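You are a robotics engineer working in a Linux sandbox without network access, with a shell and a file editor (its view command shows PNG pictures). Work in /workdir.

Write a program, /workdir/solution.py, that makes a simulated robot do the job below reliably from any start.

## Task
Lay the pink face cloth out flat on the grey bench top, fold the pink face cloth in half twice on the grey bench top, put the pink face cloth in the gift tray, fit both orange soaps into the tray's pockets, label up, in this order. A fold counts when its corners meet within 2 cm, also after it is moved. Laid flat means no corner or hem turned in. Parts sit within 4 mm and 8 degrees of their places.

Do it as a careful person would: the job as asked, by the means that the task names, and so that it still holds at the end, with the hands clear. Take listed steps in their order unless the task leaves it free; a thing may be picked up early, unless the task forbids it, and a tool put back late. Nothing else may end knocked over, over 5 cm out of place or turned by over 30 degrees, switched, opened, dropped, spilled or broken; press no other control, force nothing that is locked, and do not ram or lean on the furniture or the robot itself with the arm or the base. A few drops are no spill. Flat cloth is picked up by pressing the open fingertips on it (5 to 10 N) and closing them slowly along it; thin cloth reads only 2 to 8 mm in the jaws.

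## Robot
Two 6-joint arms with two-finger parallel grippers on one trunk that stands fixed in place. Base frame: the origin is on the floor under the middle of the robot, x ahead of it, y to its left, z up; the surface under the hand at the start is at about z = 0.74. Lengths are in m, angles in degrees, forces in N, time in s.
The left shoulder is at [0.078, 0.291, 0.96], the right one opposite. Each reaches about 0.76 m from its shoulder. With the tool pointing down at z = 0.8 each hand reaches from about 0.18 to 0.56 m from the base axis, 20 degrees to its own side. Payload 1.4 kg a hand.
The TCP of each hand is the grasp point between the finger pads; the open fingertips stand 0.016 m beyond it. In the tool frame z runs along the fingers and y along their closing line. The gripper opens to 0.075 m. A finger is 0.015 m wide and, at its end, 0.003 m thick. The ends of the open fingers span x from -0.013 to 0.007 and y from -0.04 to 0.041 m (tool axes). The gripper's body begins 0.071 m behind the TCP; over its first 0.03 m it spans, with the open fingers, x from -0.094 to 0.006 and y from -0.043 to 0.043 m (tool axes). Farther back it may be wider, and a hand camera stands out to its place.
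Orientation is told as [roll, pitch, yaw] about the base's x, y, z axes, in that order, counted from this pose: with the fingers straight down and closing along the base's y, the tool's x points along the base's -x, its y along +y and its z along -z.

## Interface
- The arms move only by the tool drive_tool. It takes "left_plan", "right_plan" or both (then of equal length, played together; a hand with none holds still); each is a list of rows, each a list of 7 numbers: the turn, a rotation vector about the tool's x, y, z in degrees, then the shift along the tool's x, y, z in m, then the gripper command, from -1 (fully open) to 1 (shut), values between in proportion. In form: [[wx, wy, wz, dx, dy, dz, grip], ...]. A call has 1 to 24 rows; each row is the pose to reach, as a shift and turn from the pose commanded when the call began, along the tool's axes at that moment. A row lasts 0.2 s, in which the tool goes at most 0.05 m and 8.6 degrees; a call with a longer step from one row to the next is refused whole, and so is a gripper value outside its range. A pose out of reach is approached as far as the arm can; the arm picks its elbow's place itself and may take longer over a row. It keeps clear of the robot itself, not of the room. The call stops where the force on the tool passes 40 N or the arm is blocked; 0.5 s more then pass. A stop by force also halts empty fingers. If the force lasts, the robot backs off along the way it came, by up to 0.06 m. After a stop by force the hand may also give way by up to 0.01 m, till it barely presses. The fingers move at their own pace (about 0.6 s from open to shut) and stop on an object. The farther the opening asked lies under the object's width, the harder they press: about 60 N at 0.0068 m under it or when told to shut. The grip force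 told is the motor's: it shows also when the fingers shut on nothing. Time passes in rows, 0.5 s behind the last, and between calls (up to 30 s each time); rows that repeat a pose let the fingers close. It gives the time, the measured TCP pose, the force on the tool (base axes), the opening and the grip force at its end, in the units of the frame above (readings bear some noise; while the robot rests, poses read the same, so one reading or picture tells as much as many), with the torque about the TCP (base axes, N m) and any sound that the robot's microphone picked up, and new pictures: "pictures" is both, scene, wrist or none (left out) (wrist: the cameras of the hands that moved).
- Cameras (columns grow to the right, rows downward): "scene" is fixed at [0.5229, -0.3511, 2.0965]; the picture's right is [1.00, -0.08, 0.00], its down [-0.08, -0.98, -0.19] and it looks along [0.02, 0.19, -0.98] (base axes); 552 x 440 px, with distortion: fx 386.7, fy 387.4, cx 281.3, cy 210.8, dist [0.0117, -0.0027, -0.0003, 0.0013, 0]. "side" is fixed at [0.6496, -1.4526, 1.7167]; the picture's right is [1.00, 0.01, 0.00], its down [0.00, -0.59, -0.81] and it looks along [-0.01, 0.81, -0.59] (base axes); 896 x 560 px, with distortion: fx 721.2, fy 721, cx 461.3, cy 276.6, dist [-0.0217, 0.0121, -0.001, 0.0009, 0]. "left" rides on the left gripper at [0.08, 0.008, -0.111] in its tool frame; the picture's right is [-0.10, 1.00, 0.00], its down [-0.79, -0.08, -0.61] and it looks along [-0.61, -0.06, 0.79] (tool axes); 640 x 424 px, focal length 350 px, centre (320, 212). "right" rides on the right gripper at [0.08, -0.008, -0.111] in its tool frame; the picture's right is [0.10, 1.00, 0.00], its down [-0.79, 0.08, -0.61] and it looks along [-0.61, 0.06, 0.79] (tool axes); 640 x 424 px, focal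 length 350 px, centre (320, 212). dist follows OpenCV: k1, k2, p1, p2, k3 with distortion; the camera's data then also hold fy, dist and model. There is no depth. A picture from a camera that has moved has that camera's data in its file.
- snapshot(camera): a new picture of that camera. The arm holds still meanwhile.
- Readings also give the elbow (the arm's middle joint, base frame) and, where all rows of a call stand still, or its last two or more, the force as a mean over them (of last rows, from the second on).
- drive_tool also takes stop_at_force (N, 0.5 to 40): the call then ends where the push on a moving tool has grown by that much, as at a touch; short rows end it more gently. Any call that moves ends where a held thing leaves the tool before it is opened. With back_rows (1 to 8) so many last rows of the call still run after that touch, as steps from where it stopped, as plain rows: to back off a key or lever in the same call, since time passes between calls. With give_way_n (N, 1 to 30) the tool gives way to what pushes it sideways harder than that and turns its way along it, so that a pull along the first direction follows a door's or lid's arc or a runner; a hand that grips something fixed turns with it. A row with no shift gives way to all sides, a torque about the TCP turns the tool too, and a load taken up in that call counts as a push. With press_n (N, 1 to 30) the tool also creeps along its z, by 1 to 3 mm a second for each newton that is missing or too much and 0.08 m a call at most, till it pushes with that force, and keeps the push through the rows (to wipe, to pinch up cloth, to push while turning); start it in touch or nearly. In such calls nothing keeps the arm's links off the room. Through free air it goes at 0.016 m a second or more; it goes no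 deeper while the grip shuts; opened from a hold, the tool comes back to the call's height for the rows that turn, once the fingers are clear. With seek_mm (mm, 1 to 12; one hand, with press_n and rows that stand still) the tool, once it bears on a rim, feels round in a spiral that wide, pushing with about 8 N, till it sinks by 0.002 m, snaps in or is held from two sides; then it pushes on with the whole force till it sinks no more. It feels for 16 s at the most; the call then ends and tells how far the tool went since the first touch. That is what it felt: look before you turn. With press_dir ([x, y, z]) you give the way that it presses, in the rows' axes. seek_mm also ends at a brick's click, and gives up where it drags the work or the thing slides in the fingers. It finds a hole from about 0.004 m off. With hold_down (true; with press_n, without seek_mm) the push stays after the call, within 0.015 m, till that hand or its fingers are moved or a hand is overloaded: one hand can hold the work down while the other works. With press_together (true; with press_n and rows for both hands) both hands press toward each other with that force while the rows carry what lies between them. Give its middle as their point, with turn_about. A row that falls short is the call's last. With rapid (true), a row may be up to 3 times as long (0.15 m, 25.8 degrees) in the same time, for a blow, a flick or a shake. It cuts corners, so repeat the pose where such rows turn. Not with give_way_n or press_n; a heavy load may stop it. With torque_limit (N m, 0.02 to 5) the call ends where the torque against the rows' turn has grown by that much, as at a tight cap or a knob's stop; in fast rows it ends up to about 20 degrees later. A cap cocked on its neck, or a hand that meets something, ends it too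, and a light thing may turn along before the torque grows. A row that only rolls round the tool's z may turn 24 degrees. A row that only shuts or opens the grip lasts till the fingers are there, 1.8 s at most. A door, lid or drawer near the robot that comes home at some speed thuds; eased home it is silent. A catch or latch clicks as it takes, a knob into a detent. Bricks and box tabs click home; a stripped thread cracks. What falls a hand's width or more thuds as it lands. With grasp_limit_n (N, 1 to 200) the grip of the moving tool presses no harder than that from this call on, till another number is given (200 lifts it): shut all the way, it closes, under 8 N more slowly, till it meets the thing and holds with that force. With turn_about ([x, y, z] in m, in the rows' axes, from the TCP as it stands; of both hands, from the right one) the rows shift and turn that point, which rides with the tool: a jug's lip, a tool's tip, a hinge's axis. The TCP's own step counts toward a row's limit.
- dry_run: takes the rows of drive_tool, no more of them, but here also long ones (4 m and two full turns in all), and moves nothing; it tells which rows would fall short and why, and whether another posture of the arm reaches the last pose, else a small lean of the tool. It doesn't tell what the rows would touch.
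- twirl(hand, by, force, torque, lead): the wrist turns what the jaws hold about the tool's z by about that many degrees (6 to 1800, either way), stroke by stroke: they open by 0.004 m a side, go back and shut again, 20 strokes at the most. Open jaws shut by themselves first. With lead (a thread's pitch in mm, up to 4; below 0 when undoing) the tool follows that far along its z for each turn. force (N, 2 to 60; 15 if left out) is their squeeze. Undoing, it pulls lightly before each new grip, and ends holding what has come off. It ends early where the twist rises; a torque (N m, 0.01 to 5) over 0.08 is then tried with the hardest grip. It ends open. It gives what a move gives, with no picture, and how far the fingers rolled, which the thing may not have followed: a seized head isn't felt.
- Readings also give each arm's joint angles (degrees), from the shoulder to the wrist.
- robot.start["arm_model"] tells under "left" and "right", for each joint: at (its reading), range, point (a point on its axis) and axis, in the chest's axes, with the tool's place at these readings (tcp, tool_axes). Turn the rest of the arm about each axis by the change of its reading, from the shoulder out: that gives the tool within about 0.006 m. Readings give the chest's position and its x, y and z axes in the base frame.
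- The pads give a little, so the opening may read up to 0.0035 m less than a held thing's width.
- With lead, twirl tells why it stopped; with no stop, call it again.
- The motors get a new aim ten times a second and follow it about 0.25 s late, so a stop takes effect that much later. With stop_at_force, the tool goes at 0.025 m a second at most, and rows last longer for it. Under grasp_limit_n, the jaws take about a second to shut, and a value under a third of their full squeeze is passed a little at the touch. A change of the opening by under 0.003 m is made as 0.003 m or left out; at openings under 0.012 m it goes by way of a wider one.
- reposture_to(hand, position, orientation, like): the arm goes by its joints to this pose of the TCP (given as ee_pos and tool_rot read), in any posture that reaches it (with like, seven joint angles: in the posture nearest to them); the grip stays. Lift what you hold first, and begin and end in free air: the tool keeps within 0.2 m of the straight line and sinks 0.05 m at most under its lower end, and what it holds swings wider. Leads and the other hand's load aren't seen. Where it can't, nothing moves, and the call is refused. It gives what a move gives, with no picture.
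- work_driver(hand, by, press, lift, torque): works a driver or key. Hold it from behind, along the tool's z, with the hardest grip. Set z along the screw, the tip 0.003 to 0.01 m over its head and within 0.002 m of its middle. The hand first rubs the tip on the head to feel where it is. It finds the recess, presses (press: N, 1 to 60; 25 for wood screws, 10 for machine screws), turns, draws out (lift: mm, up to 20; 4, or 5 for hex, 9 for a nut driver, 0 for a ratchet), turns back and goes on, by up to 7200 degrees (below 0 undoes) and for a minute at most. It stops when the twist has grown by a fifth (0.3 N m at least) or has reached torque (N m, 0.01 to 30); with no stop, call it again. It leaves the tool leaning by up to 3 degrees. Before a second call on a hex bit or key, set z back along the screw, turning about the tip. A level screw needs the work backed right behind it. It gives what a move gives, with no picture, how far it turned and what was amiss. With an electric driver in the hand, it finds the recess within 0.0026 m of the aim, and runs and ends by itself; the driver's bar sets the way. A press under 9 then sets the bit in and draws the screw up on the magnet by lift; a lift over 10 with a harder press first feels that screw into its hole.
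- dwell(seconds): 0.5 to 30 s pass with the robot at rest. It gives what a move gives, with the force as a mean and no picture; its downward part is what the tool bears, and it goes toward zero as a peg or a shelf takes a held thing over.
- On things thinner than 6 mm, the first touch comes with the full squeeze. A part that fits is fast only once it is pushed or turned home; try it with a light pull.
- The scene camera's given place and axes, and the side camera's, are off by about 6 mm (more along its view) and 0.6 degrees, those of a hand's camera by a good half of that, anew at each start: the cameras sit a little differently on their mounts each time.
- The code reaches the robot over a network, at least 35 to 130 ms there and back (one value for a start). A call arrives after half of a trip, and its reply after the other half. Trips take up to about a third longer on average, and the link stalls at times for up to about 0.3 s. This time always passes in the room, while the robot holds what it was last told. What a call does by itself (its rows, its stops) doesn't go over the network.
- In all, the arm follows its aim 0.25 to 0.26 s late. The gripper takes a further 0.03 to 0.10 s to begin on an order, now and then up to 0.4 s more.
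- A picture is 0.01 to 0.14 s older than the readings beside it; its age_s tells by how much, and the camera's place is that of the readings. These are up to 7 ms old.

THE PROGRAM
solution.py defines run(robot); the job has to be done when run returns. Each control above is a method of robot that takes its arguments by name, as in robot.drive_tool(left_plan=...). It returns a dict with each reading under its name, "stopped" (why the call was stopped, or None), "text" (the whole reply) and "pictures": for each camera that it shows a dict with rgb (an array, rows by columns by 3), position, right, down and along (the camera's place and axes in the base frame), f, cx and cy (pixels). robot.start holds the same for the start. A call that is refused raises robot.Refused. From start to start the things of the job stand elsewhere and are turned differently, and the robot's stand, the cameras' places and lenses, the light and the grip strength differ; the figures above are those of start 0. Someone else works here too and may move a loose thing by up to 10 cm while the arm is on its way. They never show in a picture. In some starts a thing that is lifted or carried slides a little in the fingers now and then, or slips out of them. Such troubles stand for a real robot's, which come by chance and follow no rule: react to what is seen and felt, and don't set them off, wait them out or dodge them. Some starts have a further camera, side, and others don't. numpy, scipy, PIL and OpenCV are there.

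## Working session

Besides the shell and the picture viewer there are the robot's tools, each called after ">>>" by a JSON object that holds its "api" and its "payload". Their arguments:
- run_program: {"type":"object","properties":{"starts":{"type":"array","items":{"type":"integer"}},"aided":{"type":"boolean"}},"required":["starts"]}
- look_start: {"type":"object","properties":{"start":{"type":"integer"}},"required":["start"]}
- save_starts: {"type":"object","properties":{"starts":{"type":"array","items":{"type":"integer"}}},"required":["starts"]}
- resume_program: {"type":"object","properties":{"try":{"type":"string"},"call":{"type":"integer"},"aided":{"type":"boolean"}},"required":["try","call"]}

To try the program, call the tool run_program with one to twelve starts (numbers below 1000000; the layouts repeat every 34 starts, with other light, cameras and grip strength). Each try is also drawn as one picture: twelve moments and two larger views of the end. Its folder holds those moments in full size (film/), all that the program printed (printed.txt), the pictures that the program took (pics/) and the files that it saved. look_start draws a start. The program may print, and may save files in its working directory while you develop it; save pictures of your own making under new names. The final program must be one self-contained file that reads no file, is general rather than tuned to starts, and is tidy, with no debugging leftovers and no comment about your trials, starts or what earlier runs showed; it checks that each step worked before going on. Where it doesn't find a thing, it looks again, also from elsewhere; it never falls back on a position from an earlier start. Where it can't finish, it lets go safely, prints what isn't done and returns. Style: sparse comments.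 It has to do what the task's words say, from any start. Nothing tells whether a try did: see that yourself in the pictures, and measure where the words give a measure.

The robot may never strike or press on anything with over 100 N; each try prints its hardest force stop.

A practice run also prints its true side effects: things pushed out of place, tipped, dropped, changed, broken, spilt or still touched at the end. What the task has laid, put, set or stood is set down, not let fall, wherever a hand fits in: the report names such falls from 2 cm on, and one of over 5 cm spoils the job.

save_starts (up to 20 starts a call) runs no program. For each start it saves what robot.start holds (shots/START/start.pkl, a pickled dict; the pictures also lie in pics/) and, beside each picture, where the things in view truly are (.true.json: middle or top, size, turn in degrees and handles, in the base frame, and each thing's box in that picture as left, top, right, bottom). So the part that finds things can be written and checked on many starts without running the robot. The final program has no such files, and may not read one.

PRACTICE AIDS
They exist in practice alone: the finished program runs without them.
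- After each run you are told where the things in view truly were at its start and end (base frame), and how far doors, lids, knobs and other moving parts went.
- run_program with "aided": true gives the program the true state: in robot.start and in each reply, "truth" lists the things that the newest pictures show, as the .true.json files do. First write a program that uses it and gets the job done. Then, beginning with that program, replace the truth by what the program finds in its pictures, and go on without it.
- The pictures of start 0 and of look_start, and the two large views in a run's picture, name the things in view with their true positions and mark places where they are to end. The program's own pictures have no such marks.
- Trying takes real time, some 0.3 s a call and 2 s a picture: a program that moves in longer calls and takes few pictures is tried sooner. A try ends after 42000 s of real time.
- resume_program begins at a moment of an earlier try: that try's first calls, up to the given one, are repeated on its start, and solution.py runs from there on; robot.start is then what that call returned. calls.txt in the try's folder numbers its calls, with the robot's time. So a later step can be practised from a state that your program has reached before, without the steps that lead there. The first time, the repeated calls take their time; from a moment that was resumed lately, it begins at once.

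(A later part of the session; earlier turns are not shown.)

View /workdir/runs/093_start241/film.png

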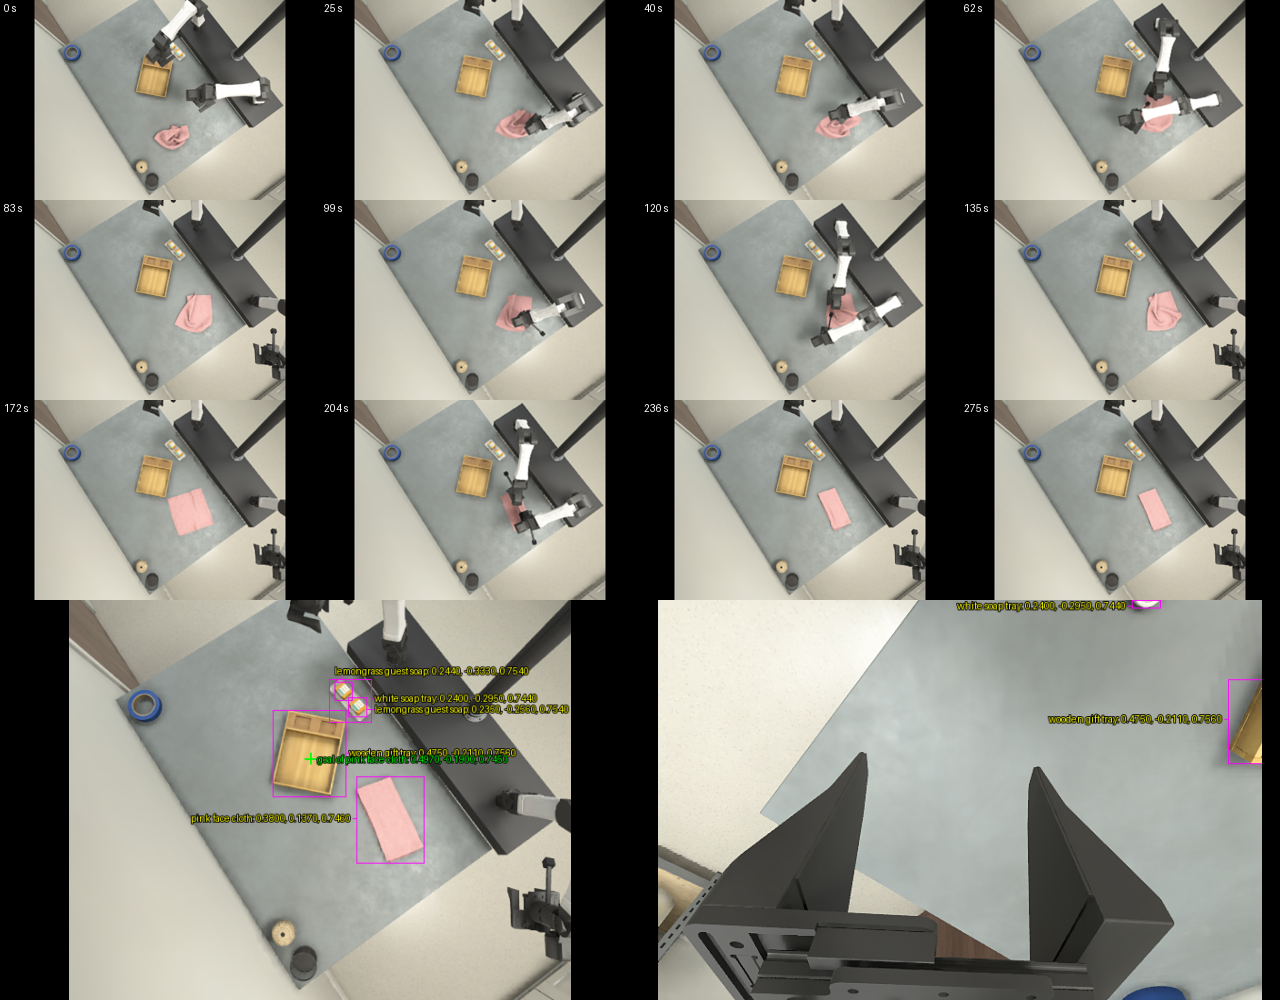

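```bash
cd /workdir && ls *.md *.txt 2>/dev/null; cat j8.py; cat j5.py; cat src/z_dev.py; cat src/x31.py src/x38.py
```

```text
finals.txt
log.txt
import numpy as np,sys,re,glob
from q import rows,nums
np.set_printoptions(suppress=True,precision=2,linewidth=170)
def comp(F): 
    Ba,Bx,Ca,Cx,Da,Dx=F.T
    return np.c_[Ba,Ca-Da,(Ca+Da-Ba)/2,Bx,Dx-Cx,(Cx+Dx-Bx)/2]
S=[c for c in rows(sys.argv[1:]) if 'stow' in c and c['fold2m']<30 and 'lev' in c and 'held' in c]
for c in S:
    t=open('runs/'+c['name'].replace('_','_start')+'/log.txt').read().split('STOW')[-1]
    p=re.search(r'  pinch .*',t)[0]; c['e']=nums(p.split('e=')[1])[:3]; c['rot']=nums(p.split('rot=')[1])[:3]
    m=re.search(r'ST down .*',t); c['down']=nums(m[0]) if m else [0]*14
    c['heldz']=nums(re.search(r'ST held .*',t)[0])[7:11]
    pl=eval(re.search(r'plans (.*)',t)[1]); c['pitch']=min(pl)[1]
d=comp(np.array([c['stow']-c['fold2'] for c in S])); f2=comp(np.array([c['fold2'] for c in S]))
X=np.array([[c['ez'],c['w'],c['g'][0],c['g'][1],c['g'][2],c['lev'][1],c['lev'][2],c['pitch'],c['bed'][4],c['bed'][1]-c['bed'][0],c['bed'][3]-c['bed'][2],c['bed'][0],c['bed'][2]] for c in S]); X=np.c_[X,f2]
names='ez w in side level step trim pitch area lenu lenv minu minv f2BAal f2CDal f2midal f2BAx f2DCx f2midx'.split()
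print(len(S),'d mean',d.mean(0),'sd',d.std(0))
for i,n in enumerate(names): print(n.ljust(8),round(X[:,i].mean(),2),round(X[:,i].std(),2),'\t',np.array([np.corrcoef(X[:,i],d[:,k])[0,1] for k in range(6)]))
for c,dd in zip(S,d):
    if c['stowm']>20: print(c['name'],c['stowm'],'f2',c['fold2'].astype(int),'fin',c['stow'].astype(int),'z',np.array(c['stowz']).astype(int),'downz',np.array(c['down'][7:11]).astype(int),'ez',c['ez'],'w',round(c['w'],1),'p',c['pitch'],'bed',c['bed'][0],c['bed'][2])
import numpy as np,sys
from q import rows
from scipy.optimize import minimize
np.set_printoptions(suppress=True,precision=1,linewidth=150)
def comp(F): 
    Ba,Bx,Ca,Cx,Da,Dx=F.T
    return np.c_[Ba,Ca-Da,(Ca+Da-Ba)/2,Bx,Dx-Cx,(Cx+Dx-Bx)/2]
def back(K):
    Ba,cd,ma,Bx,dc,mx=K.T
    return np.c_[Ba,Bx,ma+Ba/2+cd/2,mx+Bx/2-dc/2,ma+Ba/2-cd/2,mx+Bx/2+dc/2]
def data(runs):
    S=[c for c in rows(runs) if 'stow' in c and c['stowm']<30 and c['fold2m']<30]
    return np.c_[comp(np.array([c['fold2'] for c in S])),comp(np.array([c['stow']-c['fold2'] for c in S])),np.array([c['f1'] for c in S])]
now=sys.argv[1].split(','); others=sys.argv[2:]
Z=data(now); mu=Z.mean(0); R=np.vstack([Z-mu]+[(lambda z:z-z.mean(0))(data([r])) for r in others])
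print('        BAal CDal midal BAx DCx midx')
print('f2 ',mu[:6],R[:,:6].std(0)); print('d  ',mu[6:12],R[:,6:12].std(0)); print('f1 ',mu[12:],R[:,12:].std(0)); print('fin',mu[:6]+mu[6:12],(R[:,:6]+R[:,6:12]).std(0),len(Z),len(R))
rng=np.random.default_rng(0); N=40000; E=rng.multivariate_normal(np.zeros(16),np.cov(R.T),N)
def mx(P):
    P=np.concatenate([np.zeros((len(P),1,2)),P.reshape(-1,3,2)],1)
    return np.max([np.linalg.norm(P[:,i]-P[:,j],axis=1) for i in range(4) for j in range(i)],0)
def parts(x):
    m=mu.copy(); m[0]+=x[0]; m[1]-=x[0]; m[2:6]+=x[1:]; m[12]-=x[2]; m[13]+=x[0]; m[14]+=x[3]; m[15]+=x[0]; X=m+E
    ok=lambda g:1/(1+np.exp((g-20.2)/0.5))
    return ok(np.maximum(np.hypot(X[:,12],X[:,13]),np.hypot(X[:,14],X[:,15]))),ok(mx(back(X[:,:6]))),ok(mx(back(X[:,:6]+X[:,6:12])))
for w in (0,0.4,1):
    def f(x):
        a,b,c=parts(x); return -np.mean((1-w+w*a)*b*c)
    r=minimize(f,np.zeros(5)+.5,method='Powell',options=dict(xtol=0.05,ftol=1e-4)); print(w,'shift BAal midal BAx DCx midx',r.x,round(-r.fun*100),round(-f(np.zeros(5))*100),[round(100*p.mean()) for p in parts(r.x)])
import time, traceback
np.set_printoptions(precision=3, suppress=True, linewidth=220)
LOG = open('log.txt', 'w'); T0 = time.time(); TRUTH = {}; NOW = [0]; VAR = {}
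def log(*a): print(*a, file=LOG, flush=True)
def dev_reply(r):
    NOW[0] = r.get('time_s', NOW[0])
    soaps = []
    for t in r.get('truth') or []:
        TRUTH[t['name']] = t
        if 'guest soap' in t['name']: soaps.append(t)
    if soaps: TRUTH['soaps'] = soaps
    extra = [l for l in r['text'].split('\n') if l.startswith(('stopped', 'left hand', 'right hand', 'sound', 'heard'))]
    if extra: log('  |', str(extra)[:230])
def dev_show(rig, hands, tag):
    for h in ([hands] if isinstance(hands, str) else hands):
        p, R = rig.pose(h); L = rig.reply
        log(f"  {tag:7s} t={L['time_s']:.0f} {h[0]} p={p} e={((p - rig.arms[h].goal[0]) * 1000).round(1)} rot={np.round(L[h + '_tool_rot'])} F={np.round(L.get(h + '_mean force', L[h + '_wrist_force']))} w={L[h + '_width']} ff={L[h + '_finger_force']}")
def dev_side(rig):
    try: dev_reply(rig.robot.snapshot(camera='side'))
    except Exception: pass
def dev_outline(o):
    c = TRUTH.get('pink face cloth'); s = ''
    if c:
        oc = np.array(c['own_corners']); s = f"open={c['lies_open']} top={c['top_z']} oc={oc.round(3).tolist()}"
    log(f"LOOK t={NOW[0]:.0f}/{time.time() - T0:.0f} area={o.area / CLOTH ** 2:.2f} angles={[round(k.angle) for k in o.corners]} {s}")
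def dev_gaps(tag, u, v):
    c = TRUTH.get('pink face cloth')
    if not c: return
    oc = np.array(c['own_corners']); B = np.array([u, v])
    log('GAPS', tag, ' '.join(f"{i}-{j}:{((B @ (oc[i, :2] - oc[j, :2])) * 1000).round().astype(int).tolist()}" for i, j in ((1, 0), (2, 3), (0, 3), (1, 2))), 'z', ((oc[:, 2] - BENCH) * 1000).round().astype(int).tolist(), 'max', round(1000 * max(norm(a[:2] - b[:2]) for a in oc for b in oc)))
def which(robot):
    k = np.array(robot.start['pictures']['scene']['position'])
    return min(KEYS, key=lambda i: np.linalg.norm(KEYS[i] - k))

def dev_pose(pose): return f"{(pose[0] * 1000).round(1)} {Rot.from_matrix(pose[1]).as_euler('xyz', degrees=True).round(1)}".replace('  ', ' ')
def dev_misfit():
    t = TRUTH.get('wooden gift tray')
    if not t: return ''
    tray = level_pose(t['centre'], 0.772, t['yaw'])
    fits = [(misfit(level_pose(s['centre'], s['centre'][2], s['yaw']), tray, k), s['tilt']) for s in TRUTH.get('soaps', []) for k in (0, 1)]
    return ' '.join(f"true {(f[0][0] * 1000).round(1)} {f[0][1]:.0f} {f[1]}" for f in fits if norm(f[0][0][:2]) < 0.04) + f" tray {t['centre'][:2]} {t['yaw']}"

def dev_resync(rig):
    for h in HANDS:
        R = tool(55 * SIGN[h]); p = over((0.21, 0.53 * SIGN[h]), 0.17, R)
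        rig.reply = rig.robot.reposture_to(hand=h, position=p.tolist(), orientation=Rot.from_matrix(R @ DOWN).as_euler('xyz', degrees=True).tolist())
        rig.arms[h].sent = rig.arms[h].goal = (p, R)
def true_pairs(u, v):
    """fold 1: {hand: top - bottom}"""
    oc = np.array(TRUTH['pink face cloth']['own_corners']); k = np.argsort(-oc[:, :2] @ v); out = {}
    for h, pair in zip(HANDS, (k[:2], k[2:])):
        b, t = pair[np.argsort(oc[pair, 2])]; out[h] = (t, b)
    return out
def dev_state(tag, u, v):
    c = TRUTH['pink face cloth']; oc = np.array(c['own_corners']); B = np.array([u, v]); P = VAR.get('pairs')
    if not P: return
    r = lambda a: np.round(np.asarray(a) * 1000).astype(int).tolist()
    A, Bq, C, D = P['right'][1], P['right'][0], P['left'][0], P['left'][1]
    d = lambda i, j: r(B @ (oc[i, :2] - oc[j, :2]))
    far = norm(oc[A, :2] - oc[D, :2]) > 0.15
    log('ST', tag, f"B-A{d(Bq, A)} C-D{d(C, D)}" if far else f"B{d(Bq, A)} C{d(C, A)} D{d(D, A)} max={round(1000 * max(norm(a[:2] - b[:2]) for a in oc for b in oc))}",
        'z', r(oc[[A, Bq, C, D], 2] - BENCH), 'A', r(B @ oc[A, :2]), *(['D', r(B @ oc[D, :2])] if far else []), 'top', r(c['top_z'] - BENCH), f't={NOW[0]:.0f}')
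    SHOTS.append((NOW[0], tag, oc[[A, Bq, C, D]].tolist())); __import__('json').dump(SHOTS, open('shots.json', 'w'))
SHOTS = []
dev_gaps = dev_state
def dev_track(tag, job, u, v):
    """own corners (ordered as at the flat look) and fingertips, in u, v"""
    oc = np.array(TRUTH['pink face cloth']['own_corners'])[VAR['order']]; B = np.array([u, v])
    r = lambda a: np.round(np.asarray(a) * 1000).astype(int).tolist()
    f = lambda p: r(np.r_[B @ p[:2], p[2] - BENCH])
    log('TR', tag, 'L tip', f(tips(*job.rig.pose('left'))), 'C', f(oc[0]), 'D', f(oc[3]), 'sh', r(B @ job.shift['left']), '| R tip', f(tips(*job.rig.pose('right'))), 'B', f(oc[1]), 'A', f(oc[2]), 'sh', r(B @ job.shift['right']), 'top', r(TRUTH['pink face cloth']['top_z'] - BENCH))
def dev_order(quad):
    oc = np.array(TRUTH['pink face cloth']['own_corners'])[:, :2]
    VAR['order'] = k = [int(np.argmin(np.linalg.norm((oc - oc.mean(0)) - (q - quad.mean(0)), axis=1))) for q in quad]
    VAR['pairs'] = dict(left=(k[0], k[3]), right=(k[1], k[2]))
def dev_bite(job, spots, u, v):
    job.rig.stay(HANDS, pictures='wrist'); dev_reply(job.rig.robot.snapshot(camera='scene')); dev_track('pinch', job, u, v)
    oc = np.array(TRUTH['pink face cloth']['own_corners'])[VAR['order']]
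    log('BITE', *[f"{h[0]} gauged {(s.at - s.mark) @ u * 1000:.0f} true {265 - (oc[j, :2] - oc[i, :2]) @ u * 1000:.0f}" for (h, s), (i, j) in zip(spots.items(), ((0, 3), (1, 2)))])
def dev_view(job, tag, hand, xy, way):
    P = VAR['pairs']; oc = np.array(TRUTH['pink face cloth']['own_corners'])[[P['right'][1], P['right'][0], P['left'][0], P['left'][1]]]
    rig = job.rig; pic = dict(rig.reply['pictures'][hand]); pic['rgb'] = np.asarray(pic['rgb'], np.uint8)
    __import__('pickle').dump(dict(pic=pic, pose=rig.pose(hand), hand=hand, xy=xy + job.shift[hand], way=way, oc=oc, mounts=rig.arms[hand].mounts, floor=job.floor[hand]), open(f'view_{tag}_{NOW[0]:.0f}.pkl', 'wb'))
    log('  view', tag, hand)

def dev_tray(job, o):
    w = job.spine; c = points_of(job.tray, BED)[:2]; rel = (o.points - c) @ np.array([w, left_of(w)]).T
    log('BED along', (rel[:, 0].min() * 1000).round(), (rel[:, 0].max() * 1000).round(), 'across', (rel[:, 1].min() * 1000).round(), (rel[:, 1].max() * 1000).round(), 'area', round(o.area / CLOTH ** 2, 3), 'overhang', round(job.overhang(o.points), 3), 'tray', job.tray[0][:2].round(3))
def quiet(f):
    def g(*a, **k):
        try: return f(*a, **k)
        except (KeyError, TypeError): return None
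    return g
dev_state, dev_track, dev_order, dev_misfit = map(quiet, (dev_state, dev_track, dev_order, dev_misfit))
def dev_crease(job, quad, u, v, turns):
    if not VAR.get('crease'): return
    rig, keep, out = job.rig, dict(job.shift), []
    for corner, s, R in ((quad[1], 1, turns[1]), (quad[0], -1, turns[0])):
        spot = Spot(corner + s * 0.04 * v + 0.035 * u, corner + s * 0.035 * v, R)
        above = lambda z: job.paths({'left': [spot.stop(0.053, z)]})
        rig.travel({'left': above(0.07)['left'][0][:2]}, 0.053, then=above(0.035), hold=1)
        rig.settle(['left'], 0.003, 2); rig.stay(['left'], pictures='wrist')
        c = job.sight('left', quad, spot.mark, 0.03, z=0.011)
        out += [np.array([u, v]) @ (job.shift['left'] - keep['left']) * 1000 if c is not None else None]
        job.shift = dict(keep); rig.rise(['left'], 0.07)
    log('CREASE', out)

def dev_phase(job, tag, layers):
    if VAR.get('phase') and layers == 1 and 'uv' in VAR:
        job.rig.stay(HANDS, pictures='wrist'); dev_track(tag, job, *VAR['uv']); dev_show(job.rig, HANDS, tag)

def dev_pat(job, tag, pins):
    job.rig.stay(list(pins), pictures='wrist'); w = pins['left'].inward
    dev_state(tag + str(3 - len(pins)), *(VAR['uv'] if len(pins) == 2 else (w, left_of(w))))
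real_run=run
def run(robot):
    dev_reply(robot.start); VAR['cap']=CAP
    try: real_run(robot)
    except Exception: log('  | EXC',traceback.format_exc()[-600:])
    log('END',NOW[0],dev_misfit())
CAP=900
real_run=run
def run(robot):
    dev_reply(robot.start); VAR['cap']=CAP
    Soaps.fill=lambda self:None
    put=Cloth.put_in
    def put_in(self, outline):
        if not outline.is_folded(0.5,0.5): return outline
        VAR['cap']=CAP+80; put(self, outline); raise TimeoutError
    Cloth.put_in=put_in
    try: real_run(robot)
    except TimeoutError: pass
    except Exception: log('  | EXC',traceback.format_exc()[-600:])
    log('END',NOW[0],dev_misfit())
CAP=240
```

```bash
cd /workdir && cat src/d_things.py src/f_soap.py src/g_run.py
```

```text
# ---------------------------------------------------------------- the tray and the soaps

# The tray's frame lies at the middle of its rim, x toward the pockets; a soap's at its centre, x lengthwise.
TRAY = np.array([0.134, 0.103, 0.032])
WALL, DIVIDER = 0.006, 0.069
BED, HALF_BED = np.array([-0.031, 0, -0.027]), 0.097
POCKETS = np.array([[0.1, 0.0462, -0.003], [0.1, -0.0462, -0.003]])
LIP, POCKET_DEPTH = np.array([0.022, 0.0277, 0]), 0.008
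SOAP, ROUND, BAND = np.array([0.026, 0.02, 0.01]), 0.0018, 0.0143
CUBE = np.array([[x, y, z] for x in (1, -1) for y in (1, -1) for z in (1, -1)])
BRIGHT, WARM, WOODEN = np.array([[0.4, 0.4, 0.4], [1, 0, -1], [1, 1, -1]])


def level_pose(xy, z, yaw):
    return np.array([xy[0], xy[1], z]), rz(math.radians(yaw))


def points_of(pose, points):
    return pose[0] + np.asarray(points, float) @ pose[1].T


def within(frame, pose):
    """A pose as told in another's frame."""
    return frame[1].T @ (pose[0] - frame[0]), frame[1].T @ pose[1]


def carried(frame, pose):
    return frame[0] + frame[1] @ pose[0], frame[1] @ pose[1]


def tray_edges():
    """Edges as (start, end, the way across them, the colour that is lost on crossing)."""
    x, y = TRAY[:2] - WALL / 2
    bars = [((-x, y, 0), (x, y, 0)), ((x, y, 0), (x, -y, 0)), ((x, -y, 0), (-x, -y, 0)),
            ((-x, -y, 0), (-x, y, 0)), ((DIVIDER, y, 0), (DIVIDER, -y, 0))]
    edges = []
    for a, b in np.array(bars):
        run = unit(b - a) * WALL
        for out in (np.cross(run, UP), np.cross(UP, run)):
            edges.append((a + run + out / 2, b - run + out / 2, out, WOODEN))
    for pocket, side in itertools.product(POCKETS, ((1, 0, 0), (-1, 0, 0), (0, 1, 0), (0, -1, 0))):
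        middle, run = pocket + side * LIP, 0.9 * np.cross(side, UP) * LIP
        edges.append((middle - run, middle + run, -np.array(side), BRIGHT))
    return edges


def soap_edges(eye, sunk):
    """The edges of a soap that are seen from `eye`, a point in its frame; a pocket hides the foot of a `sunk` one."""
    x, y, z = np.eye(3)
    core, edges = SOAP - ROUND, []
    faces = [s * axis for axis in (z, y, x) for s in (1, -1)]
    shown = [face @ eye > abs(face) @ SOAP + 0.05 * norm(eye) for face in faces]
    for i, face in enumerate(faces):
        for j, other in enumerate(faces):
            if not shown[i] or face @ other or shown[j] and i > 0:
                continue
            run, axis = np.cross(face, other), (face + other) * core
            out = unit(face + other) if shown[j] else unit(np.cross(run, eye - axis))
            middle, end = axis + ROUND * out * np.sign(out @ (face + other)), abs(run) @ core
            spans = [(-end, -BAND - 0.001), (BAND + 0.001, end)] if run @ x else [(-end, end)]
            if shown[j]:
                spans = [(0.002 - BAND, BAND - 0.002)] if run @ x else spans
            edges += [(middle + a * run, middle + b * run, other, BRIGHT if shown[j] else WARM) for a, b in spans]
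        if shown[i] and not face @ x:
            run = np.cross(face, x) * core
            edges += [(face * SOAP + s * BAND * x - run, face * SOAP + s * BAND * x + run, -s * x, WARM)
                      for s in (1, -1)]
    floor = np.array([-1, -1, -0.002 if sunk else -1])
    return [(np.maximum(a, floor), np.maximum(b, floor), *rest) for a, b, *rest in edges if max(a[2], b[2]) > floor[2]]


def fit_edges(view, edges, pose, doubt, step, blurs):
    """Pull a pose, known to `doubt` (shifts, turns), onto the picture's edges: (share of them found, pose)."""
    rows = [(a + f * (b - a), unit(b - a), unit(out), colour) for a, b, out, colour in edges
            for f in np.linspace(0, 1, int(norm(b - a) / step) + 2)]
    points, tangents, outs, colours = map(np.array, zip(*rows))
    image = cv2.GaussianBlur(view.rgb / view.grey.astype(np.float32), (0, 0), 0.7)
    prior = np.diag(1 / np.r_[doubt[:3], np.radians(doubt[3:])] ** 2)
    x = np.zeros(6)

    def moved(x):
        return pose[0] + x[:3], turn_of(x[3:]) @ pose[1]

    def project(x, offset=0):
        return view.pixels(points_of(moved(x), points + offset))

    def drops(at, normal, offsets):
        uv = (at[:, None] + offsets[:, None] * normal[:, None]).astype(np.float32)
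        gap = (1.2 * normal[:, None]).astype(np.float32)
        before, after = (cv2.remap(image, uv + s * gap, None, cv2.INTER_LINEAR) for s in (-1, 1))
        seen = np.minimum(*(cv2.remap(view.seen, uv + 2 * s * gap, None, cv2.INTER_NEAREST) for s in (-1, 1)))
        return np.maximum(((before - after) * colours[:, None]).sum(-1), 0) * seen, seen

    for blur in blurs:
        at = project(x)
        normal = (project(x, 1e-3 * tangents) - at)[:, ::-1] * [1, -1]
        normal *= np.sign((normal * (project(x, 1e-3 * outs) - at)).sum(1, keepdims=True))
        normal /= np.linalg.norm(normal, axis=1, keepdims=True) + 1e-9
        offsets = np.arange(-2 * blur - 1, 2 * blur + 1.1, 0.5)
        pull = drops(at, normal, offsets)[0] ** 3 * np.exp(-0.5 * (offsets / blur) ** 2)
        shift = pull @ offsets / (pull.sum(1) + 1e-9)
        weight = np.minimum(np.cbrt(pull.max(1)) / 0.15, 1) ** 2 / (blur ** 2 + 2 * shift ** 2) / 4
        J = np.stack([((project(x + d) - at) * normal).sum(1) / 1e-4 for d in 1e-4 * np.eye(6)], 1)
        x += np.linalg.solve(J.T * weight @ J + prior, J.T @ (weight * shift) * 1.3 - prior @ x)
    drop, seen = drops(project(x), normal, np.zeros(1))
    return float(np.minimum(drop / 0.12, 1).sum() / max(seen.sum(), 0.25 * len(seen))), moved(x)


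def fit_tray(view, pose, doubt, blurs=(8, 6, 5, 4, 3, 3, 2, 2, 1.5, 1.5, 1.5)):
    return fit_edges(view, tray_edges(), pose, doubt, 0.003, blurs)


def fit_soap(view, pose, doubt, sunk):
    for stage in ((8, 6, 5, 4, 3, 3, 2, 2), (2, 1.5, 1.5, 1.5)):
        edges = soap_edges(pose[1].T @ (view.at - pose[0]), sunk)
        if not edges:
            return 0.0, pose
        score, pose = fit_edges(view, edges, pose, doubt, 0.0012, stage)
    return score, pose


def best_of(fits):
    return max(fits, key=lambda fit: fit[0])


def rough_tray(view, low, high, yaws, least=0.2):
    """The place and yaw, but for a half turn, at which the tray's outline best fits the wood in view."""
    patch = Patch(view, low, high, 0.004, BENCH + 0.02)
    wood, (a, b) = (2 * patch.wood() - 1) * patch.seen * (1 - patch.pink()), TRAY[:2]
    margin = [(s * (a + 0.02), 0, 0.015, b) for s in (1, -1)] + [(0, s * (b + 0.02), a, 0.015) for s in (1, -1)]
    scores = np.array([patch.mean_over(wood, yaw, (0, 0, a, b)) - 0.5 * patch.mean_over(wood, yaw, *margin)
                       for yaw in yaws])
    k, row, column = np.unravel_index(scores.argmax(), scores.shape)
    DBG['rough'] = round(float(scores.max()), 2)  #DEV
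    return (patch.xy[row, column], yaws[k]) if scores.max() > least else None


def find_tray(view):
    """The tray's pose in a fixed camera's picture, or None."""
    rough = rough_tray(view, (0.05, -0.85), (1.0, 0.75), np.arange(0, 180, 5))
    if rough is None:
        return None
    score, pose = best_of(fit_tray(view, level_pose(rough[0], BENCH + TRAY[2], rough[1] + flip),
                                   (0.02, 0.02, 0.005, 0.3, 0.3, 5), (4, 3, 3, 2, 2, 1.5, 1.5))
                          for flip in (0, 180))
    DBG['tray'] = DBG['rough'], score  #DEV
    return pose if score > 0.35 else None


def follow_tray(view, pose):
    """The tray's pose if it has been pushed away from `pose`, else None; a hand may hide half of it."""
    xy, doubt = pose[0][:2], (0.02, 0.02, 0.002, 0.3, 0.3, 3)
    place, yaw = rough_tray(view, xy - 0.3, xy + 0.3, bearing(pose[1][:, 0]) + np.arange(-10, 11, 5), -math.inf)
    starts = [pose] + [level_pose(place + 0.012 * k * heading(yaw + 90 * i), pose[0][2], yaw)
                       for i, k in ((0, 0), (0, 1), (1, 1), (2, 1), (3, 1))]
    old, *others = [fit_tray(view, start, doubt, (4, 3, 3, 2, 2, 1.5, 1.5)) for start in starts]
    score, new = best_of([(old[0] + 0.06, old[1]), *others])
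    DBG['follow'] = round(old[0], 2), round(score, 2)  #DEV
    return new if score > 0.3 and norm(new[0] - pose[0]) > 0.015 else None


def sight_tray(view, guess, least=0.62):
    """The tray's full pose in a hand camera's picture, or None."""
    doubt = (0.02, 0.02, 0.012, 4, 4, 5)
    fits = [fit_tray(view, guess, doubt)]
    if fits[0][0] < 0.85:
        rough = rough_tray(view, guess[0][:2] - 0.3, guess[0][:2] + 0.3,
                           bearing(guess[1][:, 0]) + np.arange(-30, 31, 5))
        for dx, dy in [(0, 0), (1, 0), (-1, 0), (0, 1), (0, -1), (1, 1), (1, -1), (-1, 1), (-1, -1)] if rough else []:
            start = level_pose(rough[0] + 0.011 * np.array([dx, dy]), BENCH + TRAY[2], rough[1])
            fits.append(fit_tray(view, start, doubt, (14, 12, 10, 8, 8, 6, 6, 5, 4, 3, 3, 2, 2, 1.5, 1.5)))
    score, pose = best_of(fits)
    DBG['tray'] = [round(f[0], 2) for f in fits]  #DEV
    return pose if score > least else None


def sight_soap(view, guess, spread=0.008, sunk=False, least=0.6):
    """The full pose of a soap that lies about at `guess`, or None."""
    doubt = (0.01, 0.01, 0.008, 4, 4, 10)
    offsets = [(0, 0, 0), (1, 0, 0), (-1, 0, 0), (0, 1, 0), (0, -1, 0), (0, 0, 1), (0, 0, -1)]
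    fits = [fit_soap(view, (guess[0] + spread * np.array(offset), guess[1]), doubt, sunk) for offset in offsets]
    score, pose = best_of(fits)
    DBG['soap'] = [round(f[0], 2) for f in fits]  #DEV
    return pose if score > least else None


def on_edge(soap):
    return abs(soap[1][2, 2]) < 0.7


def rolled(soap):
    """A soap's pose after it has rolled on the spot, from a face onto its edge or back."""
    p, R = level_pose(soap[0], soap[0][2], bearing(soap[1][:, 0]))
    rise = (SOAP[1] - SOAP[2]) * UP
    return (p - rise, R) if on_edge(soap) else (p + rise, R @ rx(math.pi / 2))


def shows_label(view, soap):
    """Whether a soap lies with the label's green stripe on top."""
    face = SOAP * [(x, y, 1) for x in np.linspace(-0.45, 0.45, 10) for y in np.linspace(-0.9, 0.9, 19)]
    uv = view.pixels(points_of(soap, face)).astype(np.float32)
    red, green, _ = (cv2.remap(view.rgb, uv[None], None, cv2.INTER_LINEAR)[0] / view.grey).T
    DBG['label'] = round(float(np.mean(green > 1.2 * red)), 2)  #DEV
    return not on_edge(soap) and np.mean(green > 1.2 * red) > 0.04


def find_soaps(view, low=(0.1, -0.7), high=(0.78, 0.6), z=BENCH + 0.014, share=0.0):
    """Rough poses of the soaps, those that show their label first."""
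    patch = Patch(view, low, high, 0.002, z + SOAP[2])
    orange = ramp(patch.red + patch.yellow, 0, 0.9) * patch.seen
    green = ramp(patch.red, 0, -0.4) * (patch.yellow > -0.02) * patch.seen
    middle, half, yaws, scores = (SOAP[0] + BAND) / 2, (SOAP[0] - BAND) / 2, np.arange(0, 180, 10), []
    for yaw in yaws:
        ends = np.minimum(*(patch.mean_over(orange, yaw, (s * middle, 0, half, SOAP[1])) for s in (1, -1)))
        band = patch.mean_over(orange, yaw, (0, 0, BAND - 0.003, SOAP[1]))
        stripe = np.maximum(*(patch.mean_over(green, yaw, (0, s * 0.015, 0.012, 0.005)) for s in (1, -1)))
        scores.append(np.maximum(ends - band, 0) * (0.25 + ramp(stripe, 0.02, 0.3)))
    scores = np.array(scores)
    best, found = scores.max(0), []
    while best.max() > max(0.045, share * scores.max()) and len(found) < 4:
        spot = np.unravel_index(best.argmax(), best.shape)
        DBG.setdefault('soaps', []).append(round(float(best.max()), 2))  #DEV
        found.append(level_pose(patch.xy[spot], z, yaws[scores[:, spot[0], spot[1]].argmax()]))
        best[np.linalg.norm(patch.xy - patch.xy[spot], axis=2) < 0.055] = 0
    DBG.setdefault('soaps', []).append(round(float(best.max()), 2))  #DEV
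    return found


DBG = {}  #DEV

# ---------------------------------------------------------------- the soaps

def seat_of(tray, pocket, flip=0, lift=0.0):
    """The pose of a soap in a pocket, or `lift` above that."""
    return carried(tray, (POCKETS[pocket] + UP * (SOAP[2] - POCKET_DEPTH + lift), rz(math.radians(90 + flip))))


def hold_of(soap, yaw, pitch):
    """How a resting soap comes to lie in a hand that is turned by `yaw` from its length."""
    R = tool(yaw, pitch)
    return within((-TIP * R[:, 2] + 0.009 * abs(R[2, 0]) * UP, R), (np.zeros(3), rx(on_edge(soap) * math.pi / 2)))


def hand_for(soap, held):
    """The hand's pose that puts a soap, `held` so in its frame, at a pose."""
    R = soap[1] @ held[1].T
    return soap[0] - R @ held[0], R


def foot_of(soap):
    """The point under a resting soap."""
    return soap[0] - SOAP[2 - on_edge(soap)] * UP


def misfit(soap, tray, pocket):
    """How a soap lies off its seat: the shift in the tray's axes, the yaw and the tilt."""
    p, R = within(seat_of(tray, pocket), soap)
    return p, wrap(bearing(R[:, 0]), 180), math.degrees(math.acos(min(R[2, 2], 1)))


class Soaps:
    def __init__(self, rig, cloth):
        self.rig, self.cloth = rig, cloth
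        self.seated, self.missed, self.tried, self.taken = set(), [], [], None

    def clearing(self):
        """Where the cloth has lain."""
        return self.cloth.place(0.05, -0.07)

    def is_placed(self, soap, tray):
        return any(norm(misfit(soap, tray, k)[0][:2]) < 0.04 for k in self.seated)

    def survey(self):
        """The tray and the soap that is to go next."""
        def loose(view):
            return [soap for soap in find_soaps(view) if not self.is_placed(soap, tray)
                    and sum(norm(soap[0][:2] - xy) < 0.04 for xy in self.missed) < 2]

        tray = self.rig.search(find_tray, 'the tray')
        soaps = self.rig.search(loose, 'a soap')
        log('SURVEY', NOW[0], tray[0], round(bearing(tray[1][:, 0])), [s[0] for s in soaps], DBG); DBG.clear()  #DEV
        return tray, min(soaps, key=lambda soap: norm(soap[0][:2] - self.clearing()) > 0.06)

    def plan(self, soap, goals):
        """The easiest way to take a soap to one of the goals: (hand, grasp, the goal's key), or None."""
        def strain(hand, p, R):
            out = np.r_[unit(p[:2] - base_of(hand)[:2]), 0]
            if not reaches(hand, p, R):
                return math.inf
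            return 5 * sum(not reaches(hand, p + k * out + z * UP, R)
                           for k, z in ((-0.01, -0.01), (-0.025, 0), (0.015, 0.02), (0.03, 0.04)))

        plans = []
        for hand, yaw, pitch in itertools.product(HANDS, (90, -90, 0, 180), range(-36, 41, 4)):
            held = hold_of(soap, yaw, pitch)
            cost = (0.6 * abs(pitch) + 6 * (yaw % 180 == 0) + strain(hand, *hand_for(soap, held))
                    + 12 * sum((h, y) == (hand, yaw) and abs(p - pitch) < 6 for h, y, p in self.tried))
            for key, goal in goals.items() if cost < math.inf else ():
                plans.append((cost + strain(hand, *hand_for(goal, held)), hand, (yaw, pitch), key))
        plans = [p for p in plans if p[0] < math.inf]
        return min(plans, key=lambda p: p[0])[1:] if plans else None

    def reach(self, hand, soap, held, lift=0.0):
        p, R = hand_for(soap, held)
        end = tips(p, R)
        return leaning(hand, end[:2], end[2] - BENCH + lift, R)

    def bring(self, hand, pose, step=0.012, within=0.001):
        """Go to a pose with care and take a picture there."""
        done = self.rig.move({hand: [(*pose, None)]}, step=step, hold=1)
        self.rig.settle([hand], within, 3)
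        self.rig.stay([hand], pictures='wrist')
        dev_show(self.rig, hand, 'bring')  #DEV
        return done

    def look_for(self, hand, soap, tray):
        """The soap nearest to where one is expected, as the hand's camera sees it, or None."""
        view, xy, flat = self.rig.hand_view(hand), soap[0][:2], rolled(soap) if on_edge(soap) else soap
        rough = sorted(find_soaps(view, xy - 0.17, xy + 0.17, flat[0][2], 0.25),
                       key=lambda s: norm(s[0] - flat[0]))
        for p, R in rough + [flat]:
            guess = p, R @ rz(math.pi * (R[:, 0] @ soap[1][:, 0] < 0))
            found = (sight_soap(view, guess, least=0.9) or sight_soap(view, rolled(guess), least=0.9)
                     or sight_soap(view, guess))
            log('  soap', guess[0], DBG, None if found is None else dev_pose(found)); DBG.clear()  #DEV
            if found and not self.is_placed(found, tray):
                return found
        return None

    def find(self, hand, soap, grasp, tray):
        """Bring the open hand just over a soap by sight; returns the soap's pose, or None."""
        held = hold_of(soap, *grasp)
        self.rig.travel({hand: self.reach(hand, soap, held, 0.11)}, 2 * abs(held[1][1]) @ SOAP + 0.018,
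                        then={hand: [(*self.reach(hand, soap, held, 0.075), None)]}, hold=1, pictures='wrist')
        for look in range(4):
            seen = self.look_for(hand, soap, tray)
            if seen is None:
                return None
            soap, moved = seen, norm(seen[0] - soap[0])
            if look and moved < 0.008:
                break
            height = (0.06 if moved > 0.06 else 0.026) + 0.01 * on_edge(soap)
            self.bring(hand, self.reach(hand, soap, hold_of(soap, *grasp), height), 0.02, 0.002)
        return soap

    def take(self, hand, soap, grasp, deeper=0.0):
        """Grip the soap under the hand and lift it; returns how it then lies in the hand, or None."""
        rig, held = self.rig, hold_of(soap, *grasp)
        for _ in range(2):
            self.bring(hand, self.reach(hand, soap, held, -deeper), 0.008, 0.002)
            seen = sight_soap(rig.hand_view(hand), soap, least=0.85)
            log('  at soap', dev_pose(within(rig.pose(hand), seen or soap)), 'want', dev_pose(held), DBG); DBG.clear()  #DEV
            if not seen or norm(seen[0] - soap[0]) < 0.006:
                break
            soap = seen
        wide, self.taken = rig.arms[hand].width, (held, foot_of(soap), rig.arms[hand].goal[1])
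        rig.grip([hand], 0.0, hold=3, grasp_limit_n=20)
        dev_show(rig, hand, 'grip')  #DEV
        if abs(rig.width(hand) - 2 * abs(held[1][1]) @ SOAP) > 0.006:
            rig.grip([hand], wide, hold=2)
            return None
        if not rig.move({hand: [(*self.reach(hand, soap, held, 0.056), None)]}, step=0.014, hold=1, pictures='wrist'):
            return None
        return self.in_hand(hand, rig.hand_view(hand), held)

    def in_hand(self, hand, view, held):
        """How the soap now lies in the hand; None if it is gone."""
        if self.rig.width(hand) < 0.03:
            return None
        pose = self.rig.pose(hand)
        seen = sight_soap(view, carried(pose, held), 0.005)
        log('  held', None if seen is None else dev_pose(within(pose, seen)), DBG); DBG.clear()  #DEV
        return held if seen is None else within(pose, seen)

    def take_stock(self, hand, held, tray, sunk):
        """How the soap lies in the hand and where the tray is, by the last picture; None if either is lost."""
        view = self.rig.hand_view(hand)
        seen = self.in_hand(hand, view, held)
        if seen is None:
            return None
        # Down in the tray, the soap's edges are easily mixed up with the wood's.
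        held = held if sunk else seen
        view.hide(points_of(carried(self.rig.pose(hand), held), CUBE * (SOAP + 0.001)))
        tray = sight_tray(view, tray)
        log('  tray', None if tray is None else dev_pose(tray), DBG); DBG.clear()  #DEV
        return tray and (held, tray)

    def set_in(self, hand, held, tray, pocket, flip):
        """Steer the held soap over the pocket by sight and circle it in; returns the tray's pose, or None."""
        rig = self.rig

        def at(xy, height):
            p, R = seat_of(tray, pocket, flip, POCKET_DEPTH + height)
            return self.reach(hand, (p + np.r_[xy, 0], R), held)

        if not rig.travel({hand: at((0, 0), 0.037)}, hold=1, pictures='wrist'):
            return None
        looks, pushes, pushed = 0, 0, False
        while pushes < 6 and looks < 8:
            stock = self.take_stock(hand, held, tray, pushed)
            if stock is None:
                return None
            held, tray = stock
            soap = carried(rig.pose(hand), held)
            off, yaw, tilt = misfit(soap, tray, pocket)
            log(f'  MISFIT {off * 1000} {yaw:.1f} {tilt:.1f} | {dev_misfit()}')  #DEV
            bias = 0.002 * bool(pushes) * heading(120 * pushes)
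            looks += 1
            if pushed and off[2] < POCKET_DEPTH - 0.0028 and abs(off[:2]).max() < 0.0035:
                rig.grip([hand], rig.width(hand) + 0.009, hold=2)
                rig.move({hand: [(*self.reach(hand, soap, held, 0.035), None)]}, step=0.01, hold=1, pictures='wrist')
                return tray
            if pushed:
                rig.move({hand: [(*at(bias, 0.012), None)]}, step=0.01)
                looks, pushes, pushed = 0, pushes + 1, False
            elif (off[2] < POCKET_DEPTH + 0.01 and abs(yaw) < 2 + 0.5 * looks
                  and norm(soap[0][:2] - seat_of(tray, pocket)[0][:2] - bias) < 0.001 + 0.0004 * looks):
                radii = np.array([0, 2, 3, 4, 4, 5, 5, 6, 6, 7, 7, 7, 6, 5, 4, 2, 0]) / 1000
                rig.move({hand: [(*at(bias + r * heading(51 * k), -0.003 - 0.0005 * k), None)
                                 for k, r in enumerate(radii)]}, step=0.007, hold=1, pictures='wrist')
                dev_show(rig, hand, 'lower')  #DEV
                looks, pushed = 0, True
                continue
            self.bring(hand, at(bias, 0.02 if norm(off[:2]) > 0.015 else 0.006))
        return None

    def put_down(self, hand, held, foot, R):
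        """Set the held soap down over a point of the bench, with the hand turned as near to R as it can be."""
        rig, turn = self.rig, leaning(hand, foot[:2], 0.0, R)[1] @ held[1]
        soap = foot + abs(turn[2]) @ SOAP * UP, turn
        rig.rise([hand], 0.07)
        rig.travel({hand: self.reach(hand, soap, held, 0.06)})
        rig.move({hand: [(*self.reach(hand, soap, held, -0.002), None)]}, step=0.01, hold=1)
        dev_show(rig, hand, 'down')  #DEV
        rig.grip([hand], rig.width(hand) + 0.015, hold=2)
        rig.rise([hand], 0.1)

    def is_seated(self, hand, tray, pocket):
        view = self.rig.hand_view(hand)
        soap, tray = sight_soap(view, seat_of(tray, pocket), 0.004, True), sight_tray(view, tray)
        if soap is None or tray is None:
            log('  SEATED?', DBG); DBG.clear()  #DEV
            return False
        off, yaw, tilt = misfit(soap, tray, pocket)
        log(f'  SEATED {off * 1000} {yaw:.1f} {tilt:.1f} | {dev_misfit()}', DBG); DBG.clear()  #DEV
        return abs(off[:2]).max() < 0.004 and off[2] < 0.0025 and abs(yaw) < 6 and tilt < 10

    def set_out(self, hand, held):
        """Set the held soap down in the clearing, its length toward the left arm; returns its rough pose."""
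        xy, R = self.clearing(), self.rig.arms[hand].goal[1]
        own, wanted = (bearing(xy - base_of(h)[:2]) for h in (hand, 'left'))
        yaw = own + wrap(wanted - own + yaw_of(R) - bearing((R @ held[1])[:, 0]), 180)
        log('SETOUT', hand, round(yaw), round(pitch_of(R)))  #DEV
        self.put_down(hand, held, np.r_[xy, BENCH + self.cloth.lift[hand]], tool(yaw, pitch_of(R)))
        return level_pose(xy, BENCH + SOAP[2], wanted)

    def turn_up(self, soap, tray):
        """Roll a soap on till its label shows: it is taken leaning one way and left leaning the other."""
        rig, hand = self.rig, 'left'
        rig.park(['right'])
        for _ in range(4):
            soap = self.find(hand, soap, (90, 0), tray)
            if not soap or shows_label(rig.hand_view(hand), soap):
                return
            log('TIP', on_edge(soap), DBG, [(s['centre'], s['tilt']) for s in TRUTH.get('soaps', [])]); DBG.clear()  #DEV
            held = self.take(hand, soap, (90, 40), 0.003)
            if not held:
                return
            R = rig.arms[hand].goal[1]
            self.put_down(hand, held, foot_of(soap), tool(yaw_of(R), pitch_of(R) - 78))
            soap = rolled(soap)

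    def move_one(self, rough, tray, hand, grasp, seat):
        """Take a soap to its seat; one that has none in reach, or hides its label, goes to the clearing."""
        log('PLAN', hand, grasp, seat)  #DEV
        rig, soap = self.rig, self.find(hand, rough, grasp, tray)
        if not soap:
            log('NOTE missed')  #DEV
            return self.missed.append(rough[0][:2])
        upright = shows_label(rig.hand_view(hand), soap)
        log('  LABEL' if upright else 'NOTE no label', DBG); DBG.clear()  #DEV
        held = self.take(hand, soap, grasp)
        if held and not upright:
            self.turn_up(self.set_out(hand, held), tray)
        elif held and not seat:
            self.set_out(hand, held)
        elif held:
            tray = self.set_in(hand, held, tray, *seat)
            if tray and self.is_seated(hand, tray, seat[0]):
                self.seated.add(seat[0])

    def attempt(self, soap, tray, hand, grasp, seat):
        """Try to move a soap; whatever is still held after that is set down where it was taken."""
        rig, before = self.rig, len(self.seated)
        try:
            self.move_one(soap, tray, hand, grasp, seat)
        except (Failed, rig.robot.Refused) as why:
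            print(f'A step was cut short: {why}')
            log('NOTE cut short', why)  #DEV
        self.tried = [] if len(self.seated) > before else self.tried + [(hand, *grasp)]
        rig.stay(HANDS, 2)
        for side in HANDS:
            if rig.width(side) > 0.03 and rig.squeeze(side) > 3:
                rig.rise([side], 0.09)
                self.put_down(side, *self.taken)

    def fill(self):
        for _ in range(14):
            tray, soap = self.survey()
            seats = {seat: seat_of(tray, *seat) for seat in itertools.product({0, 1} - self.seated, (0, 180))}
            plan = self.plan(soap, seats) or self.plan(soap, {None: soap})
            if plan:
                self.attempt(soap, tray, *plan)
            else:
                self.missed.append(soap[0][:2])
            if len(self.seated) == 2:
                return
        raise Failed(f'{2 - len(self.seated)} of the soaps not seated')


def run(robot):
    rig = Rig(robot)
    cloth = Cloth(rig)
    soaps = Soaps(rig, cloth)
    left = ['folding the cloth and putting it in the tray', 'fitting the soaps']
    try:
        for step in (cloth.finish, soaps.fill):
            step()
            left.pop(0)
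    except (Failed, robot.Refused) as why:
        print(f'Not done: {" and ".join(left)} ({why}).')
    try:
        cloth.let_go()
        rig.park()
    except (Failed, robot.Refused) as why:
        print(f'The hands could not be parked ({why}).')
```

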